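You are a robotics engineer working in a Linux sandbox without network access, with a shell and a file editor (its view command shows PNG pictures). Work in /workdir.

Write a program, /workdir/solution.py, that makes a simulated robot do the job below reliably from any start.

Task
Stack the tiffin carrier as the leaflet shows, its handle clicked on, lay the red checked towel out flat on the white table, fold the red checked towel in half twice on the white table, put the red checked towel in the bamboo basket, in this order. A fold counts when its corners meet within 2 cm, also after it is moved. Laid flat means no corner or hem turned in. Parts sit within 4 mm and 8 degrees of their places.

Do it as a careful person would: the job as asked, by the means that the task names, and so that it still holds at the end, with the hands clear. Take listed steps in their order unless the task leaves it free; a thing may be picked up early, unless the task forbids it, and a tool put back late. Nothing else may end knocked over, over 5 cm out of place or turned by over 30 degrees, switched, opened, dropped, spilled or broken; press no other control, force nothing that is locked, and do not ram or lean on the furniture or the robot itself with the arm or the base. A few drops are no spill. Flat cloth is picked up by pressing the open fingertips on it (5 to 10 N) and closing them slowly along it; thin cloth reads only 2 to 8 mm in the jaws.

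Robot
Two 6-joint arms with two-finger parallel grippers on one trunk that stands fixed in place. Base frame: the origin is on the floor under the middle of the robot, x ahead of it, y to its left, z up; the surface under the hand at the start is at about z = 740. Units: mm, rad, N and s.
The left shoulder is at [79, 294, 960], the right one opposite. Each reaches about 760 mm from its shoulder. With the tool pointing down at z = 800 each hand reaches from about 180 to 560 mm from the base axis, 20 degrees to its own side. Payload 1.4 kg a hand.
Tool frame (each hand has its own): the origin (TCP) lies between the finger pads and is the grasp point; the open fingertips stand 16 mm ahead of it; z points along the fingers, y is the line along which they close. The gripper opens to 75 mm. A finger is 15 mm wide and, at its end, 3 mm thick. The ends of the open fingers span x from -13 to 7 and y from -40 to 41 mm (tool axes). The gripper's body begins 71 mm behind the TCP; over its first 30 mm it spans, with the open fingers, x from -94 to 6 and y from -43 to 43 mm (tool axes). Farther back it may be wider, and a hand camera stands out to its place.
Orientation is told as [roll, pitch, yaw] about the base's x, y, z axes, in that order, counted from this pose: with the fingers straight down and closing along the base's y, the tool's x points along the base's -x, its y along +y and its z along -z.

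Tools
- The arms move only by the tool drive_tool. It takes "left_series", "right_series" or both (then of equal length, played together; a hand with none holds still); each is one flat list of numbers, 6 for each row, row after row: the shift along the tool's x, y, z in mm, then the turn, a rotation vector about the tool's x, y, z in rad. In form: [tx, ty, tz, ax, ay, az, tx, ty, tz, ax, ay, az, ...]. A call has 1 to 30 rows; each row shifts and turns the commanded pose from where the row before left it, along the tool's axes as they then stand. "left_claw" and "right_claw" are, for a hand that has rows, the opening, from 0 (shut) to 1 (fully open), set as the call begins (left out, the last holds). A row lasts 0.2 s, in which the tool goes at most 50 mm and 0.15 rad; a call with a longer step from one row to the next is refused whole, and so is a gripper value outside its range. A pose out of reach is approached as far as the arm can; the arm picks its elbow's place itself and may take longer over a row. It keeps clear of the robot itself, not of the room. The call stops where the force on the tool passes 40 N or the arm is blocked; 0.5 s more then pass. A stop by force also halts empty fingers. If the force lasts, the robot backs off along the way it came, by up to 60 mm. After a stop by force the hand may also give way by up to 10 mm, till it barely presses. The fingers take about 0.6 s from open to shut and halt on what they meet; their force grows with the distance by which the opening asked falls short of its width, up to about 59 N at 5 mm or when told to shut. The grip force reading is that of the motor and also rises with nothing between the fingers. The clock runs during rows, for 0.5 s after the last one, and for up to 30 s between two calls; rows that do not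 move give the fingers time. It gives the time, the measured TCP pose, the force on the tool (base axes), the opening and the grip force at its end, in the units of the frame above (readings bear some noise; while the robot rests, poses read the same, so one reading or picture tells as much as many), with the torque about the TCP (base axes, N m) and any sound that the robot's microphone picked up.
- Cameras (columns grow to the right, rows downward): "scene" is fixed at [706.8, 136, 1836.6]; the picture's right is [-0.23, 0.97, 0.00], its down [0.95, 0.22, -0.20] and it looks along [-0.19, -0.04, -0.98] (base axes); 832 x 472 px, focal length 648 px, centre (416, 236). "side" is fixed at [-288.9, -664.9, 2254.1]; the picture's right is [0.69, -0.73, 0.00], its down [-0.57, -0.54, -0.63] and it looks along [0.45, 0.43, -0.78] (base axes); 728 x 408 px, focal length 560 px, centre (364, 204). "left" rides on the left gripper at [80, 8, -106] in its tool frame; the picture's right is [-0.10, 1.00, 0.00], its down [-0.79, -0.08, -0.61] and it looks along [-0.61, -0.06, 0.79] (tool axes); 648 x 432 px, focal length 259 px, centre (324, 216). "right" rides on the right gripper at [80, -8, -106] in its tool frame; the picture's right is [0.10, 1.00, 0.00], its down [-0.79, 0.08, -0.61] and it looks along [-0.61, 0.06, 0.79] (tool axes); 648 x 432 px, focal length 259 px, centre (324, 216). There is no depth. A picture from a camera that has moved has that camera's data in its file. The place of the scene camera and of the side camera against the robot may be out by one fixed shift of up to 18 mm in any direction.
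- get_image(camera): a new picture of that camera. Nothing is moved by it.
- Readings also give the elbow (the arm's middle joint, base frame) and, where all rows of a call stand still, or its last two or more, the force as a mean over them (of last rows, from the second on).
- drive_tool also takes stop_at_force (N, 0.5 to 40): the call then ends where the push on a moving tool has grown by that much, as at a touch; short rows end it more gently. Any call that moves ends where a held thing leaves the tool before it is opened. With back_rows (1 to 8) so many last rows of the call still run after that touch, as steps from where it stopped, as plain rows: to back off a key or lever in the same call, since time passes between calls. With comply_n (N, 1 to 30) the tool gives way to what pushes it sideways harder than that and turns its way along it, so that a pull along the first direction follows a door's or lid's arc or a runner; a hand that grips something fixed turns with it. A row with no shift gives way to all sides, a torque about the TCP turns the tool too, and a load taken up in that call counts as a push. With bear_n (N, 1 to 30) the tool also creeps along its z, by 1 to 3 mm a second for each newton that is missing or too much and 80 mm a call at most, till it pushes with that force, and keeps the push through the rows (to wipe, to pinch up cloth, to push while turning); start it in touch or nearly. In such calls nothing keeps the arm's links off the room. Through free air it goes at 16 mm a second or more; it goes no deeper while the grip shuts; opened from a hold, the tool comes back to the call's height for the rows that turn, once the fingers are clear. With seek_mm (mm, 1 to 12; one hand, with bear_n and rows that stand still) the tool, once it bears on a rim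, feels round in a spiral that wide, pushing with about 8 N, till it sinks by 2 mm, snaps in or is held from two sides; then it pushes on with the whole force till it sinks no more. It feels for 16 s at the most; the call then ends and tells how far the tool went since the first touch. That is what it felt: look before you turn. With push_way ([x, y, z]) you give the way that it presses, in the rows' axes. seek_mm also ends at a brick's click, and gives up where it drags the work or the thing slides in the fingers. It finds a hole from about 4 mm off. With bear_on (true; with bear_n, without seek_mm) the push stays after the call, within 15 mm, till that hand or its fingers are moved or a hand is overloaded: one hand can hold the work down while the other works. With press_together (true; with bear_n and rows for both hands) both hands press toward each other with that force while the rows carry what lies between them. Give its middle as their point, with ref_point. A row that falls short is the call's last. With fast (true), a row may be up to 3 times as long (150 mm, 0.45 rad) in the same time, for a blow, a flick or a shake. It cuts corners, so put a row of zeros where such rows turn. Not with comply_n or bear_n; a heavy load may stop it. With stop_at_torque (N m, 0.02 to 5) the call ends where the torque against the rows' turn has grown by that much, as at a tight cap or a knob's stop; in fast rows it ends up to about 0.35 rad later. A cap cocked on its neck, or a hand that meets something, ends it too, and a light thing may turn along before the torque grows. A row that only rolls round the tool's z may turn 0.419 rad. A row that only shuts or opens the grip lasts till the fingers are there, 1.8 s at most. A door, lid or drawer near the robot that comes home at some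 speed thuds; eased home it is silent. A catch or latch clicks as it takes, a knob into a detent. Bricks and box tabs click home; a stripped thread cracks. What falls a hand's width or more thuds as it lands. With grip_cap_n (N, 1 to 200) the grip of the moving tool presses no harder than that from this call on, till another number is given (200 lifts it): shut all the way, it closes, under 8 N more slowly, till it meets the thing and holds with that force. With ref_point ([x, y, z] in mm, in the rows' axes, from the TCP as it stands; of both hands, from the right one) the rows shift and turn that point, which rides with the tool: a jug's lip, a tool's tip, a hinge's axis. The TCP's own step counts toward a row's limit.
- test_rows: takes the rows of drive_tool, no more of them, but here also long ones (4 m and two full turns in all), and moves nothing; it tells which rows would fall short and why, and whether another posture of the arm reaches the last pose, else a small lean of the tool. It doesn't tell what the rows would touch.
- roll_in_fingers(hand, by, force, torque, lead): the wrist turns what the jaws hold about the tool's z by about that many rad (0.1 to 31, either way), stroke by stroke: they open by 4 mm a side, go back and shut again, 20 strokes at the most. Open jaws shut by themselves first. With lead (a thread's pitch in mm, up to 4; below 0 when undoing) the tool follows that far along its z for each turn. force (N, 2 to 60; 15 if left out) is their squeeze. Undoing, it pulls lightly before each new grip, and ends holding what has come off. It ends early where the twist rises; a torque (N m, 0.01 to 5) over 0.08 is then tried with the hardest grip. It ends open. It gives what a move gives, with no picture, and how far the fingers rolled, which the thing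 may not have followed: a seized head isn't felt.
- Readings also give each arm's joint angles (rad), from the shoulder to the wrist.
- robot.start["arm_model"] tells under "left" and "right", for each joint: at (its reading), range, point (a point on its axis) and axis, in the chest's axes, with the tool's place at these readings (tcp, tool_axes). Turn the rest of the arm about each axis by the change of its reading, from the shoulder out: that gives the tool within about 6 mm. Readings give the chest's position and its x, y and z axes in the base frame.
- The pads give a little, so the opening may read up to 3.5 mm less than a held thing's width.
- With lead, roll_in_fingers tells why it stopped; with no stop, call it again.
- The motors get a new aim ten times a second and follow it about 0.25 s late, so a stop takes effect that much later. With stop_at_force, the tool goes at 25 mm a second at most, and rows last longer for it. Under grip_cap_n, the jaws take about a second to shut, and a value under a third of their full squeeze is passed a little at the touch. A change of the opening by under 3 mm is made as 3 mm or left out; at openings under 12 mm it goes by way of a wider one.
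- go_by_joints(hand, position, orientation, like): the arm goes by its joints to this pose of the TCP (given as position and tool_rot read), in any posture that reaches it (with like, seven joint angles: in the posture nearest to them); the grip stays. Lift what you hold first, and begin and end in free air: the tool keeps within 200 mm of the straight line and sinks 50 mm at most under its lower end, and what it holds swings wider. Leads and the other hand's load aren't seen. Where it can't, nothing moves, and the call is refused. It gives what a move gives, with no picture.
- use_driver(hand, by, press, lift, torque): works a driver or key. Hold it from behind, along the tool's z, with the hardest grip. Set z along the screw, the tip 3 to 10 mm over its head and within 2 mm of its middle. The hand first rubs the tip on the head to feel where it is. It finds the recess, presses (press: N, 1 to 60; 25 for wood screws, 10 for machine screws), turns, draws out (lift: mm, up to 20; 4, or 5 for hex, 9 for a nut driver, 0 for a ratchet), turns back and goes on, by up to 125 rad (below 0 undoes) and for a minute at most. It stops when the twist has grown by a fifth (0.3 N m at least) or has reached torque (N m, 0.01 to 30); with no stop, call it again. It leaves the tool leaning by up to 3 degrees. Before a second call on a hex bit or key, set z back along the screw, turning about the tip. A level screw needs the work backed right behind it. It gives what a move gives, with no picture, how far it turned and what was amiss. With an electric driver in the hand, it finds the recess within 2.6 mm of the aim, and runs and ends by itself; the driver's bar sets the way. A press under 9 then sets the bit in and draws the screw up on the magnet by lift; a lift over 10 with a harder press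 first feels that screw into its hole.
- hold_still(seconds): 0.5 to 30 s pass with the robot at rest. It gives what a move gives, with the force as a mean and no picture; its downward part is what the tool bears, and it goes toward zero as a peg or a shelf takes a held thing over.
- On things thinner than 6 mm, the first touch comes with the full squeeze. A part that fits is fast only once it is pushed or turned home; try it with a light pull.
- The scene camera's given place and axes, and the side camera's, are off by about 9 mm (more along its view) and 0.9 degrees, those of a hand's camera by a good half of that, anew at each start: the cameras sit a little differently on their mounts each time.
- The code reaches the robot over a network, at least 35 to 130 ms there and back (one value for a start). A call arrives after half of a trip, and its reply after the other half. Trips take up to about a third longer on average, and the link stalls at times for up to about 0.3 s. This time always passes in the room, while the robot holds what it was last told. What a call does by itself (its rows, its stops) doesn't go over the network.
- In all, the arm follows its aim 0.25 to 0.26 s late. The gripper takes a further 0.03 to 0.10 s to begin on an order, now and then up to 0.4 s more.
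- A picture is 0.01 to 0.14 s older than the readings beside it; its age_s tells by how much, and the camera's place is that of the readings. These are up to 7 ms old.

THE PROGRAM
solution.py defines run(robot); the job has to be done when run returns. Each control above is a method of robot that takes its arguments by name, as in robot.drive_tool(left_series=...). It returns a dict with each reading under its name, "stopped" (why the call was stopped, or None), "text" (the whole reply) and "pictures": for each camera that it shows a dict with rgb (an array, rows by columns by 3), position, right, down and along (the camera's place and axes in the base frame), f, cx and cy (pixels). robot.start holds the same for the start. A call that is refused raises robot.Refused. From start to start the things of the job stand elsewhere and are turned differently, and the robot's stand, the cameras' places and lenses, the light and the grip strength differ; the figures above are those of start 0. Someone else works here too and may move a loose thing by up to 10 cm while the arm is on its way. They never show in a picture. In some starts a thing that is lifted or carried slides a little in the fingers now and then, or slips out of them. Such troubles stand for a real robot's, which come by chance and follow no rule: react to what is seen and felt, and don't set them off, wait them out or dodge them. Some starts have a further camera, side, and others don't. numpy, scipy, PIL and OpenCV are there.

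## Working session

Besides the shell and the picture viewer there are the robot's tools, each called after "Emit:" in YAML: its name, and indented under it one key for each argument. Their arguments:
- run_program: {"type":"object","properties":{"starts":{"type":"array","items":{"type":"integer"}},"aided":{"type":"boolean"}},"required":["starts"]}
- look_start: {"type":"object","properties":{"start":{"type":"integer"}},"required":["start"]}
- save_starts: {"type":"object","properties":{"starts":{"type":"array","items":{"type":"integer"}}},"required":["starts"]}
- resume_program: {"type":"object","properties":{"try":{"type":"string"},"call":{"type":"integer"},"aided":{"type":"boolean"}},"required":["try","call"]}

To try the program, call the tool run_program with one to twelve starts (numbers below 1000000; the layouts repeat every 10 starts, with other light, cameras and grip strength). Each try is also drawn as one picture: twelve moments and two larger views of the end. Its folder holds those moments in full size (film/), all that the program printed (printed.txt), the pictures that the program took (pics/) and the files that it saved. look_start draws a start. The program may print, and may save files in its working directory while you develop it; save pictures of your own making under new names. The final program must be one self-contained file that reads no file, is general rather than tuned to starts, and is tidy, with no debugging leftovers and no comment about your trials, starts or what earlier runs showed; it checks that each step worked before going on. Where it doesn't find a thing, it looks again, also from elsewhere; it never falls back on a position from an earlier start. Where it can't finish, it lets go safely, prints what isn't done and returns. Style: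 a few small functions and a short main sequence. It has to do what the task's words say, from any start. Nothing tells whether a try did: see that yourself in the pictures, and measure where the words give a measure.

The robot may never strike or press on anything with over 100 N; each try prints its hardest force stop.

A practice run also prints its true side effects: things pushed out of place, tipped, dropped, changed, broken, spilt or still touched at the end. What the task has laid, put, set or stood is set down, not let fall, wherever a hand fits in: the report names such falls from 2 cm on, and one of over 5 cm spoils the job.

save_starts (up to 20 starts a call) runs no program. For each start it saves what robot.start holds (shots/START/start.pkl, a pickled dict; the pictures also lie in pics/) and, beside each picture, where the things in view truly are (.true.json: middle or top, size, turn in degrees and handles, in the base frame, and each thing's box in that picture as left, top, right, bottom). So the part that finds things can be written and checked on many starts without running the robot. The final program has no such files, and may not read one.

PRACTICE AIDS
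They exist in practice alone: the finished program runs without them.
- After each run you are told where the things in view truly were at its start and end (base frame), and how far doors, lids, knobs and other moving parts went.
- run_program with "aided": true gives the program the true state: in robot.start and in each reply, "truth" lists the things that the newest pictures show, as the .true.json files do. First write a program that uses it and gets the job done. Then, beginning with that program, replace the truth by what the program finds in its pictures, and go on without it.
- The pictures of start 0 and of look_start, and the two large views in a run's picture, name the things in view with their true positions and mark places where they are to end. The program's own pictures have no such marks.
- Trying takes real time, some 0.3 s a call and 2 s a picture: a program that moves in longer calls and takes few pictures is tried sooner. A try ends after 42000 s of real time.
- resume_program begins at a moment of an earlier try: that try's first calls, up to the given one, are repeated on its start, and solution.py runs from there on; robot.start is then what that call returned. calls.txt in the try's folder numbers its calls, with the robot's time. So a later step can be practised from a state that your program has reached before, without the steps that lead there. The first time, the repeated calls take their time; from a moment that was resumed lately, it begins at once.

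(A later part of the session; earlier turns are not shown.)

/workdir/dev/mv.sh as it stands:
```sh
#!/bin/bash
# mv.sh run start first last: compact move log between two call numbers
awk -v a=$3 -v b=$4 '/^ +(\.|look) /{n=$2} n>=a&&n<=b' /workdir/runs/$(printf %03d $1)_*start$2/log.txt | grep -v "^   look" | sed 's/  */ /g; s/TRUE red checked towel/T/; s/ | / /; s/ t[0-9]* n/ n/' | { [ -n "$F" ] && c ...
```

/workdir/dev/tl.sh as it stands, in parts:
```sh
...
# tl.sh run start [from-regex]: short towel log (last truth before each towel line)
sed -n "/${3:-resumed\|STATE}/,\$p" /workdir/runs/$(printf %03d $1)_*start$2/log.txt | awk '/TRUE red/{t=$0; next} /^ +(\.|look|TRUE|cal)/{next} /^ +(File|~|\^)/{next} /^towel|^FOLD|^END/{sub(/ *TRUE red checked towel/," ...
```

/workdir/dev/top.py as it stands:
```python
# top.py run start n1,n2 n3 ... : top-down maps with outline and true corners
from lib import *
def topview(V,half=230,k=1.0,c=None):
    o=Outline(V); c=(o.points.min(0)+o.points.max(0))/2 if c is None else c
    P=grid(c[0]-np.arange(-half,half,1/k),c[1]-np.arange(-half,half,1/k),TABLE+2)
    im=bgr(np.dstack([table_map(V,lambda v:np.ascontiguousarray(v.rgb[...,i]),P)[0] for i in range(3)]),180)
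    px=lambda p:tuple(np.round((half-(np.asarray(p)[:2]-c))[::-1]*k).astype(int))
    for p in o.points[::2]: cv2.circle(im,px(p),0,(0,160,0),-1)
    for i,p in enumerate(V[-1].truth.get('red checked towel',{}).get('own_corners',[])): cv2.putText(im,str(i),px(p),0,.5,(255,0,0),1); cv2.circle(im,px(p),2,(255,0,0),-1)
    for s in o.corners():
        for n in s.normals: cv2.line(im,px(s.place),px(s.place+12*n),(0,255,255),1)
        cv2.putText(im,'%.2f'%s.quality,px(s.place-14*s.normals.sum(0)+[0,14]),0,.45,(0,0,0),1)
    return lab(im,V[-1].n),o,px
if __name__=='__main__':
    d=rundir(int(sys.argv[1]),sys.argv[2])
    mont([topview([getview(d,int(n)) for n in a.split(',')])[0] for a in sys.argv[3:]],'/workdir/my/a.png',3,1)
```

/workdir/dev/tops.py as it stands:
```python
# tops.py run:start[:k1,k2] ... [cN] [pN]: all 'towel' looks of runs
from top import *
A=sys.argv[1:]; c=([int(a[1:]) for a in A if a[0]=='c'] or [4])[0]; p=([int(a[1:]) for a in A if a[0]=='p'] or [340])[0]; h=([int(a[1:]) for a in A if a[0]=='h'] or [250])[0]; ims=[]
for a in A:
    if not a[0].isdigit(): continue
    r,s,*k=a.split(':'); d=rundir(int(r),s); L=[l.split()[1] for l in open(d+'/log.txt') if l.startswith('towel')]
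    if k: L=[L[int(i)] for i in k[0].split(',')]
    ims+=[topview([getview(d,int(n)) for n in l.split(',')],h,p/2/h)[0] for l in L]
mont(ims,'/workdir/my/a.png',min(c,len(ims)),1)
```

Emit:
run_program:
  starts: [40,41,42,43,44,45,46,47,48,49,54,57]
  aided: true

```text
start 40: the program ran to its end; ended at 706 s after 525 calls; force stops 0; side effects: none; picture: runs/039_start40/film.png
truly, at the start (base frame, mm): tiffin frame middle [387.0, 261.0, 831.0], turned 100.0 degrees; rice tier middle [437.0, -59.0, 766.0], turned -166.0 degrees; rendang tier middle [420.0, 98.0, 766.0], turned 180.0 degrees; green bean tier middle [529.0, 249.0, 766.0], turned -93.0 degrees; tiffin lid middle [610.0, -94.0, 753.0], turned -92.0 degrees; tiffin handle middle [571.0, 60.0, 749.0], turned -96.0 degrees; red checked towel middle [499.0, -306.0, 760.0], its own corners [[603.0, -285.0, 746.0], [523.0, -346.0, 741.0], [386.0, -354.0, 741.0], [516.0, -252.0, 784.0]], 20% lying open; white table top [737.0, 240.0, 740.0], turned -90.0 degrees; towel basket top [535.0, 496.0, 744.0], turned -93.0 degrees; bamboo basket middle [535.0, 496.0, 757.0], turned -93.0 degrees
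truly, at the end (base frame, mm): tiffin frame middle [394.0, 303.0, 831.0], turned 102.0 degrees; rice tier middle [393.0, 304.0, 770.0], turned 102.0 degrees; rendang tier middle [393.0, 303.0, 816.0], turned -78.0 degrees; green bean tier middle [394.0, 304.0, 862.0], turned -78.0 degrees; tiffin lid middle [396.0, 303.0, 895.0], turned -18.0 degrees; tiffin handle middle [394.0, 303.0, 923.0], turned 102.0 degrees; red checked towel middle [453.0, 1.0, 744.0], its own corners [[366.0, -76.0, 742.0], [369.0, -76.0, 744.0], [380.0, -79.0, 741.0], [365.0, -68.0, 741.0]], 26% lying open; white table top [737.0, 240.0, 740.0], turned -90.0 degrees; towel basket top [535.0, 496.0, 744.0], turned -93.0 degrees; bamboo basket middle [535.0, 496.0, 757.0], turned -93.0 degrees
Stopped: stopped in row 1 (left hand): the held thing left the tool; the commanded pose is now the measured one. Not done: laying the towel flat, the first fold, the second fold, putting the towel in the basket

start 41: the program ran to its end; ended at 643 s after 468 calls; force stops 0; side effects: none; picture: runs/039_start41/film.png
truly, at the start (base frame, mm): tiffin frame middle [420.0, 300.0, 831.0], turned -90.0 degrees; rice tier middle [429.0, -43.0, 766.0], turned -1.0 degrees; rendang tier middle [434.0, 124.0, 766.0], turned 140.0 degrees; green bean tier middle [560.0, 300.0, 766.0], turned -90.0 degrees; tiffin lid middle [602.0, -73.0, 753.0], turned -126.0 degrees; tiffin handle middle [563.0, 105.0, 749.0], turned -87.0 degrees; red checked towel middle [536.0, -263.0, 761.0], its own corners [[626.0, -210.0, 749.0], [569.0, -285.0, 741.0], [440.0, -346.0, 741.0], [552.0, -217.0, 772.0]], 20% lying open; white table top [737.0, 290.0, 740.0], turned -90.0 degrees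; towel basket top [497.0, 543.0, 744.0], turned -96.0 degrees
truly, at the end (base frame, mm): tiffin frame middle [418.0, 300.0, 831.0], turned -91.0 degrees; rice tier middle [418.0, 301.0, 770.0], turned -91.0 degrees; rendang tier middle [417.0, 301.0, 816.0], turned -91.0 degrees; green bean tier middle [418.0, 301.0, 862.0], turned -91.0 degrees; tiffin lid middle [419.0, 302.0, 895.0], turned -119.0 degrees; tiffin handle middle [418.0, 300.0, 923.0], turned 89.0 degrees; red checked towel middle [446.0, -245.0, 751.0], its own corners [[539.0, -268.0, 741.0], [445.0, -147.0, 741.0], [446.0, -60.0, 751.0], [354.0, -249.0, 751.0]], 34% lying open; white table top [737.0, 290.0, 740.0], turned -90.0 degrees; towel basket top [497.0, 543.0, 744.0], turned -96.0 degrees
Stopped: the towel does not lie flat. Not done: laying the towel flat, the first fold, the second fold, putting the towel in the basket

start 42: the program ran to its end; ended at 972 s after 693 calls; force stops 0; side effects: none; picture: runs/039_start42/film.png
truly, at the start (base frame, mm): tiffin frame middle [428.0, 251.0, 831.0], turned -90.0 degrees; rice tier middle [435.0, -61.0, 766.0], turned -174.0 degrees; rendang tier middle [440.0, 104.0, 766.0], turned 178.0 degrees; green bean tier middle [560.0, 250.0, 766.0], turned -90.0 degrees; tiffin lid middle [587.0, -80.0, 753.0], turned -93.0 degrees; tiffin handle middle [580.0, 66.0, 749.0], turned -93.0 degrees; red checked towel middle [528.0, -257.0, 761.0], its own corners [[620.0, -216.0, 749.0], [563.0, -285.0, 741.0], [431.0, -335.0, 741.0], [567.0, -179.0, 741.0]], 20% lying open; white table top [737.0, 240.0, 740.0], turned -90.0 degrees; towel basket top [486.0, 472.0, 744.0], turned -81.0 degrees; bamboo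 basket middle [486.0, 472.0, 757.0], turned -81.0 degrees
truly, at the end (base frame, mm): tiffin frame middle [427.0, 250.0, 831.0], turned -90.0 degrees; rice tier middle [427.0, 251.0, 770.0], turned 89.0 degrees; rendang tier middle [428.0, 249.0, 816.0], turned -91.0 degrees; green bean tier middle [428.0, 251.0, 862.0], turned -90.0 degrees; tiffin lid middle [430.0, 251.0, 895.0], turned -78.0 degrees; tiffin handle middle [427.0, 250.0, 923.0], turned -91.0 degrees; red checked towel middle [461.0, -55.0, 745.0], its own corners [[361.0, -101.0, 741.0], [363.0, -119.0, 744.0], [372.0, -123.0, 744.0], [375.0, -114.0, 741.0]], 26% lying open; white table top [737.0, 240.0, 740.0], turned -90.0 degrees; towel basket top [486.0, 472.0, 744.0], turned -81.0 degrees; bamboo basket middle [486.0, 472.0, 757.0], turned -81.0 degrees
Stopped: stopped in row 1 (left hand): the held thing left the tool; the commanded pose is now the measured one. Not done: laying the towel flat, the first fold, the second fold, putting the towel in the basket

start 43: the program ran to its end; ended at 427 s after 331 calls; force stops 0; side effects: none; picture: runs/039_start43/film.png
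truly, at the start (base frame, mm): tiffin frame middle [406.0, 300.0, 831.0], turned -87.0 degrees; rice tier middle [465.0, -51.0, 766.0], turned -87.0 degrees; rendang tier middle [434.0, 122.0, 766.0], turned 172.0 degrees; green bean tier middle [560.0, 300.0, 766.0], turned -90.0 degrees; tiffin lid middle [612.0, -50.0, 753.0], turned -156.0 degrees; tiffin handle middle [560.0, 119.0, 749.0], turned -102.0 degrees; red checked towel middle [473.0, -262.0, 759.0], its own corners [[576.0, -227.0, 747.0], [503.0, -283.0, 741.0], [353.0, -303.0, 741.0], [509.0, -189.0, 752.0]], 23% lying open; white table top [737.0, 290.0, 740.0], turned -90.0 degrees; towel basket top [479.0, 548.0, 744.0], turned -77.0 degrees; bamboo basket middle [479.0, 548.0, 757.0], turned -77.0 degrees
truly, at the end (base frame, mm): tiffin frame middle [406.0, 300.0, 831.0], turned -87.0 degrees; rice tier middle [407.0, 299.0, 770.0], turned 93.0 degrees; rendang tier middle [407.0, 299.0, 816.0], turned -87.0 degrees; green bean tier middle [407.0, 299.0, 862.0], turned 92.0 degrees; tiffin lid middle [407.0, 300.0, 895.0], turned -146.0 degrees; tiffin handle middle [406.0, 300.0, 923.0], turned -88.0 degrees; red checked towel middle [507.0, -173.0, 752.0], its own corners [[436.0, -367.0, 741.0], [428.0, -90.0, 741.0], [528.0, 30.0, 751.0], [480.0, -182.0, 741.0]], 36% lying open; white table top [737.0, 290.0, 740.0], turned -90.0 degrees; towel basket top [479.0, 548.0, 744.0], turned -77.0 degrees; bamboo basket middle [479.0, 548.0, 757.0], turned -77.0 degrees
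Stopped: a hand has not got to its place. Not done: laying the towel flat, the first fold, the second fold, putting the towel in the basket

start 44: the program ran to its end; ended at 410 s after 304 calls; force stops 0; side effects: none; picture: runs/039_start44/film.png
truly, at the start (base frame, mm): tiffin frame middle [370.0, 300.0, 831.0], turned -90.0 degrees; rice tier middle [385.0, -10.0, 766.0], turned 180.0 degrees; rendang tier middle [397.0, 132.0, 766.0], turned 3.0 degrees; green bean tier middle [536.0, 322.0, 766.0], turned 177.0 degrees; tiffin lid middle [546.0, -29.0, 753.0], turned 178.0 degrees; tiffin handle middle [515.0, 167.0, 749.0], turned -86.0 degrees; red checked towel middle [442.0, -256.0, 762.0], its own corners [[532.0, -211.0, 754.0], [478.0, -286.0, 741.0], [331.0, -328.0, 741.0], [457.0, -193.0, 746.0]], 20% lying open; white table top [687.0, 290.0, 740.0], turned -90.0 degrees; towel basket top [441.0, 542.0, 744.0], turned -107.0 degrees; bamboo basket middle [441.0, 542.0, 757.0], turned -107.0 degrees
truly, at the end (base frame, mm): tiffin frame middle [368.0, 300.0, 831.0], turned -90.0 degrees; rice tier middle [367.0, 299.0, 770.0], turned -90.0 degrees; rendang tier middle [367.0, 299.0, 816.0], turned 90.0 degrees; green bean tier middle [368.0, 298.0, 862.0], turned -90.0 degrees; tiffin lid middle [368.0, 299.0, 895.0], turned 159.0 degrees; tiffin handle middle [368.0, 300.0, 923.0], turned -91.0 degrees; red checked towel middle [387.0, -237.0, 752.0], its own corners [[364.0, -41.0, 741.0], [439.0, -113.0, 741.0], [389.0, -286.0, 741.0], [305.0, -231.0, 741.0]], 35% lying open; white table top [687.0, 290.0, 740.0], turned -90.0 degrees; towel basket top [441.0, 542.0, 744.0], turned -107.0 degrees;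 bamboo basket middle [441.0, 542.0, 757.0], turned -107.0 degrees
Stopped: a hand has not got to its place. Not done: laying the towel flat, the first fold, the second fold, putting the towel in the basket

start 45: the program ran to its end; ended at 730 s after 523 calls; force stops 0; side effects: none; picture: runs/039_start45/film.png
truly, at the start (base frame, mm): tiffin frame middle [416.0, 352.0, 831.0], turned -90.0 degrees; rice tier middle [466.0, 29.0, 766.0], turned 1.0 degrees; rendang tier middle [439.0, 195.0, 766.0], turned 175.0 degrees; green bean tier middle [569.0, 353.0, 766.0], turned -97.0 degrees; tiffin lid middle [642.0, 22.0, 753.0], turned 119.0 degrees; tiffin handle middle [580.0, 185.0, 749.0], turned -99.0 degrees; red checked towel middle [466.0, -245.0, 760.0], its own corners [[522.0, -164.0, 751.0], [500.0, -269.0, 741.0], [382.0, -347.0, 741.0], [472.0, -178.0, 741.0]], 20% lying open; white table top [737.0, 340.0, 740.0], turned -90.0 degrees; towel basket top [479.0, 593.0, 744.0], turned -92.0 degrees; bamboo basket middle [479.0, 593.0, 757.0], turned -92.0 degrees
truly, at the end (base frame, mm): tiffin frame middle [415.0, 352.0, 831.0], turned -90.0 degrees; rice tier middle [416.0, 352.0, 770.0], turned -90.0 degrees; rendang tier middle [416.0, 352.0, 816.0], turned -90.0 degrees; green bean tier middle [415.0, 353.0, 862.0], turned -91.0 degrees; tiffin lid middle [417.0, 353.0, 895.0], turned 120.0 degrees; tiffin handle middle [415.0, 352.0, 923.0], turned 89.0 degrees; red checked towel middle [463.0, -238.0, 751.0], its own corners [[427.0, -80.0, 747.0], [439.0, -324.0, 761.0], [389.0, -198.0, 741.0], [431.0, -342.0, 743.0]], 28% lying open; white table top [737.0, 340.0, 740.0], turned -90.0 degrees;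 towel basket top [479.0, 593.0, 744.0], turned -92.0 degrees; bamboo basket middle [479.0, 593.0, 757.0], turned -92.0 degrees
Stopped: a hand has not got to its place. Not done: laying the towel flat, the first fold, the second fold, putting the towel in the basket

start 46: the program ran to its end; ended at 409 s after 318 calls; force stops 0; side effects: none; picture: runs/039_start46/film.png
truly, at the start (base frame, mm): tiffin frame middle [326.0, 352.0, 831.0], turned -95.0 degrees; rice tier middle [339.0, 7.0, 766.0], turned -149.0 degrees; rendang tier middle [348.0, 190.0, 766.0], turned -176.0 degrees; green bean tier middle [486.0, 340.0, 766.0], turned 1.0 degrees; tiffin lid middle [500.0, 25.0, 753.0], turned -90.0 degrees; tiffin handle middle [475.0, 195.0, 749.0], turned -85.0 degrees; red checked towel middle [387.0, -244.0, 758.0], its own corners [[505.0, -234.0, 748.0], [433.0, -285.0, 741.0], [258.0, -280.0, 741.0], [367.0, -119.0, 741.0]], 27% lying open; white table top [637.0, 340.0, 740.0], turned -90.0 degrees; towel basket top [391.0, 596.0, 744.0], turned -109.0 degrees; bamboo basket middle [391.0, 596.0, 757.0], turned -109.0 degrees; leaflet middle [764.0, 318.0, 873.0], turned -85.0 degrees
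truly, at the end (base frame, mm): tiffin frame middle [279.0, 318.0, 831.0], turned -95.0 degrees; rice tier middle [278.0, 317.0, 770.0], turned -96.0 degrees; rendang tier middle [280.0, 318.0, 816.0], turned -95.0 degrees; green bean tier middle [278.0, 319.0, 862.0], turned 85.0 degrees; tiffin lid middle [279.0, 319.0, 895.0], turned -101.0 degrees; tiffin handle middle [279.0, 318.0, 923.0], turned -95.0 degrees; red checked towel middle [386.0, -155.0, 752.0], its own corners [[348.0, 30.0, 741.0], [380.0, -78.0, 759.0], [365.0, -384.0, 753.0], [345.0, -116.0, 741.0]], 35% lying open; white table top [637.0, 340.0, 740.0], turned -90.0 degrees; towel basket top [391.0, 596.0, 744.0], turned -109.0 degrees; bamboo basket middle [391.0, 596.0, 757.0], turned -109.0 degrees
Stopped: stopped in row 9 (left hand): the arm was blocked (arm near the other arm); the commanded pose is now the measured one. Not done: laying the towel flat, the first fold, the second fold, putting the towel in the basket

start 47: the program ran to its end; ended at 570 s after 449 calls; force stops 0; side effects: none; picture: runs/039_start47/film.png
truly, at the start (base frame, mm): tiffin frame middle [398.0, 264.0, 831.0], turned 178.0 degrees; rice tier middle [411.0, -41.0, 766.0], turned -170.0 degrees; rendang tier middle [420.0, 107.0, 766.0], turned -171.0 degrees; green bean tier middle [573.0, 303.0, 766.0], turned -81.0 degrees; tiffin lid middle [587.0, -45.0, 753.0], turned -84.0 degrees; tiffin handle middle [572.0, 103.0, 749.0], turned -108.0 degrees; red checked towel middle [567.0, -236.0, 762.0], its own corners [[655.0, -186.0, 747.0], [591.0, -258.0, 741.0], [456.0, -296.0, 741.0], [591.0, -181.0, 769.0]], 20% lying open; white table top [737.0, 290.0, 740.0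], turned -90.0 degrees; towel basket top [452.0, 534.0, 744.0], turned -92.0 degrees; bamboo basket middle [452.0, 534.0, 757.0], turned -92.0 degrees
truly, at the end (base frame, mm): tiffin frame middle [397.0, 263.0, 831.0], turned -179.0 degrees; rice tier middle [398.0, 262.0, 770.0], turned -179.0 degrees; rendang tier middle [398.0, 263.0, 816.0], turned -178.0 degrees; green bean tier middle [399.0, 262.0, 862.0], turned 1.0 degrees; tiffin lid middle [397.0, 262.0, 895.0], turned -46.0 degrees; tiffin handle middle [397.0, 263.0, 923.0], turned -179.0 degrees; red checked towel middle [620.0, -121.0, 747.0], its own corners [[710.0, -261.0, 751.0], [462.0, -95.0, 741.0], [667.0, 85.0, 771.0], [503.0, -129.0, 744.0]], 45% lying open; white table top [737.0, 290.0, 740.0], turned -90.0 degrees; towel basket top [452.0, 534.0, 744.0], turned -92.0 degrees; leaflet middle [809.0, 247.0, 873.0], turned -102.0 degrees
Stopped: the towel is out of the left hand's reach. Not done: laying the towel flat, the first fold, the second fold, putting the towel in the basket

start 48: the program ran to its end; ended at 698 s after 497 calls; force stops 0; side effects: none; picture: runs/039_start48/film.png
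truly, at the start (base frame, mm): tiffin frame middle [420.0, 350.0, 831.0], turned -90.0 degrees; rice tier middle [401.0, 11.0, 766.0], turned 113.0 degrees; rendang tier middle [413.0, 201.0, 766.0], turned 175.0 degrees; green bean tier middle [589.0, 351.0, 766.0], turned -97.0 degrees; tiffin lid middle [613.0, -6.0, 753.0], turned 4.0 degrees; tiffin handle middle [576.0, 161.0, 749.0], turned -82.0 degrees; red checked towel middle [498.0, -240.0, 765.0], its own corners [[575.0, -178.0, 751.0], [527.0, -248.0, 741.0], [424.0, -337.0, 741.0], [532.0, -185.0, 766.0]], 18% lying open; white table top [737.0, 340.0, 740.0], turned -90.0 degrees; towel basket top [479.0, 602.0, 744.0], turned -76.0 degrees; bamboo basket middle [479.0, 602.0, 757.0], turned -76.0 degrees
truly, at the end (base frame, mm): tiffin frame middle [420.0, 350.0, 831.0], turned -90.0 degrees; rice tier middle [421.0, 349.0, 770.0], turned -90.0 degrees; rendang tier middle [421.0, 350.0, 816.0], turned -90.0 degrees; green bean tier middle [420.0, 351.0, 862.0], turned 89.0 degrees; tiffin lid middle [422.0, 352.0, 895.0], turned -3.0 degrees; tiffin handle middle [420.0, 350.0, 923.0], turned 90.0 degrees; red checked towel middle [415.0, -34.0, 729.0], its own corners [[567.0, 132.0, 749.0], [538.0, -166.0, 741.0], [314.0, -205.0, 657.0], [326.0, 127.0, 658.0]], 78% lying open; white table top [737.0, 340.0, 740.0], turned -90.0 degrees; towel basket top [479.0, 602.0, 744.0], turned -76.0 degrees; bamboo basket middle [479.0, 602.0, 757.0], turned -76.0 degrees
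Stopped: a move is out of reach. Not done: laying the towel flat, the first fold, the second fold, putting the towel in the basket

start 49: the program ran to its end; ended at 1096 s after 746 calls; force stops 0; side effects: none; picture: runs/039_start49/film.png
truly, at the start (base frame, mm): tiffin frame middle [420.0, 250.0, 831.0], turned -90.0 degrees; rice tier middle [441.0, -83.0, 766.0], turned 21.0 degrees; rendang tier middle [404.0, 87.0, 766.0], turned 93.0 degrees; green bean tier middle [560.0, 250.0, 766.0], turned -90.0 degrees; tiffin lid middle [610.0, -94.0, 753.0], turned -95.0 degrees; tiffin handle middle [571.0, 71.0, 749.0], turned -92.0 degrees; red checked towel middle [569.0, -303.0, 762.0], its own corners [[670.0, -248.0, 750.0], [600.0, -325.0, 741.0], [478.0, -380.0, 741.0], [575.0, -252.0, 776.0]], 21% lying open; white table top [737.0, 240.0, 740.0], turned -90.0 degrees; towel basket top [465.0, 463.0, 744.0], turned -88.0 degrees; bamboo basket middle [465.0, 463.0, 757.0], turned -88.0 degrees
truly, at the end (base frame, mm): tiffin frame middle [421.0, 249.0, 831.0], turned -88.0 degrees; rice tier middle [421.0, 250.0, 770.0], turned -88.0 degrees; rendang tier middle [422.0, 248.0, 816.0], turned -88.0 degrees; green bean tier middle [421.0, 251.0, 862.0], turned -88.0 degrees; tiffin lid middle [421.0, 251.0, 895.0], turned -121.0 degrees; tiffin handle middle [421.0, 249.0, 923.0], turned -88.0 degrees; red checked towel middle [606.0, -87.0, 748.0], its own corners [[452.0, -80.0, 742.0], [700.0, -297.0, 748.0], [484.0, -92.0, 744.0], [648.0, 68.0, 750.0]], 43% lying open; white table top [737.0, 240.0, 740.0], turned -90.0 degrees; towel basket top [465.0, 463.0, 744.0], turned -88.0 degrees; leaflet middle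 [857.0, 178.0, 873.0], turned -91.0 degrees; banana leaf bundle middle [1055.0, -210.0, 904.0], turned -91.0 degrees
Stopped: the towel does not lie flat. Not done: laying the towel flat, the first fold, the second fold, putting the towel in the basket

start 54: the program ran to its end; ended at 541 s after 401 calls; force stops 0; side effects: none; picture: runs/039_start54/film.png
truly, at the start (base frame, mm): tiffin frame middle [370.0, 300.0, 831.0], turned -90.0 degrees; rice tier middle [385.0, -10.0, 766.0], turned 180.0 degrees; rendang tier middle [397.0, 132.0, 766.0], turned 3.0 degrees; green bean tier middle [536.0, 322.0, 766.0], turned 177.0 degrees; tiffin lid middle [546.0, -29.0, 753.0], turned 178.0 degrees; tiffin handle middle [515.0, 167.0, 749.0], turned -86.0 degrees; red checked towel middle [442.0, -256.0, 762.0], its own corners [[532.0, -211.0, 754.0], [478.0, -286.0, 741.0], [331.0, -328.0, 741.0], [457.0, -193.0, 746.0]], 20% lying open; white table top [687.0, 290.0, 740.0], turned -90.0 degrees; towel basket top [441.0, 542.0, 744.0], turned -107.0 degrees; bamboo basket middle [441.0, 542.0, 757.0], turned -107.0 degrees
truly, at the end (base frame, mm): tiffin frame middle [369.0, 300.0, 831.0], turned -91.0 degrees; rice tier middle [368.0, 300.0, 770.0], turned 89.0 degrees; rendang tier middle [368.0, 301.0, 816.0], turned 89.0 degrees; green bean tier middle [369.0, 299.0, 862.0], turned -91.0 degrees; tiffin lid middle [369.0, 301.0, 895.0], turned 156.0 degrees; tiffin handle middle [369.0, 300.0, 923.0], turned 89.0 degrees; red checked towel middle [437.0, -232.0, 752.0], its own corners [[405.0, -36.0, 741.0], [485.0, -173.0, 741.0], [432.0, -335.0, 741.0], [471.0, -211.0, 755.0]], 34% lying open; white table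 top [687.0, 290.0, 740.0], turned -90.0 degrees; towel basket top [441.0, 542.0, 744.0], turned -107.0 degrees; bamboo basket middle [441.0, 542.0, 757.0], turned -107.0 degrees
Stopped: a hand has not got to its place. Not done: laying the towel flat, the first fold, the second fold, putting the towel in the basket

start 57: the program ran to its end; ended at 925 s after 656 calls; force stops 0; side effects: none; picture: runs/039_start57/film.png
truly, at the start (base frame, mm): tiffin frame middle [398.0, 264.0, 831.0], turned 178.0 degrees; rice tier middle [411.0, -41.0, 766.0], turned -170.0 degrees; rendang tier middle [420.0, 107.0, 766.0], turned -171.0 degrees; green bean tier middle [573.0, 303.0, 766.0], turned -81.0 degrees; tiffin lid middle [587.0, -45.0, 753.0], turned -84.0 degrees; tiffin handle middle [572.0, 103.0, 749.0], turned -108.0 degrees; red checked towel middle [567.0, -236.0, 762.0], its own corners [[655.0, -186.0, 747.0], [591.0, -258.0, 741.0], [456.0, -296.0, 741.0], [591.0, -181.0, 769.0]], 20% lying open; white table top [737.0, 290.0, 740.0], turned -90.0 degrees; towel basket top [452.0, 534.0, 744.0], turned -92.0 degrees; bamboo basket middle [452.0, 534.0, 757.0], turned -92.0 degrees
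truly, at the end (base frame, mm): tiffin frame middle [399.0, 264.0, 831.0], turned 178.0 degrees; rice tier middle [400.0, 265.0, 770.0], turned 178.0 degrees; rendang tier middle [400.0, 264.0, 816.0], turned 178.0 degrees; green bean tier middle [400.0, 264.0, 862.0], turned -2.0 degrees; tiffin lid middle [402.0, 264.0, 895.0], turned -55.0 degrees; tiffin handle middle [399.0, 264.0, 923.0], turned 178.0 degrees; red checked towel middle [417.0, 530.0, 761.0], its own corners [[285.0, 543.0, 732.0], [386.0, 472.0, 745.0], [373.0, 522.0, 753.0], [389.0, 585.0, 789.0]], 24% lying open; white table top [737.0, 290.0, 740.0], turned -90.0 degrees; towel basket top [452.0, 534.0, 744.0], turned -92.0 degrees; bamboo basket middle [452.0, 534.0, 757.0], turned -92.0 degrees
Stopped: the towel's corners do not meet. Not done: laying the towel flat, the first fold, the second fold, putting the towel in the basket
```

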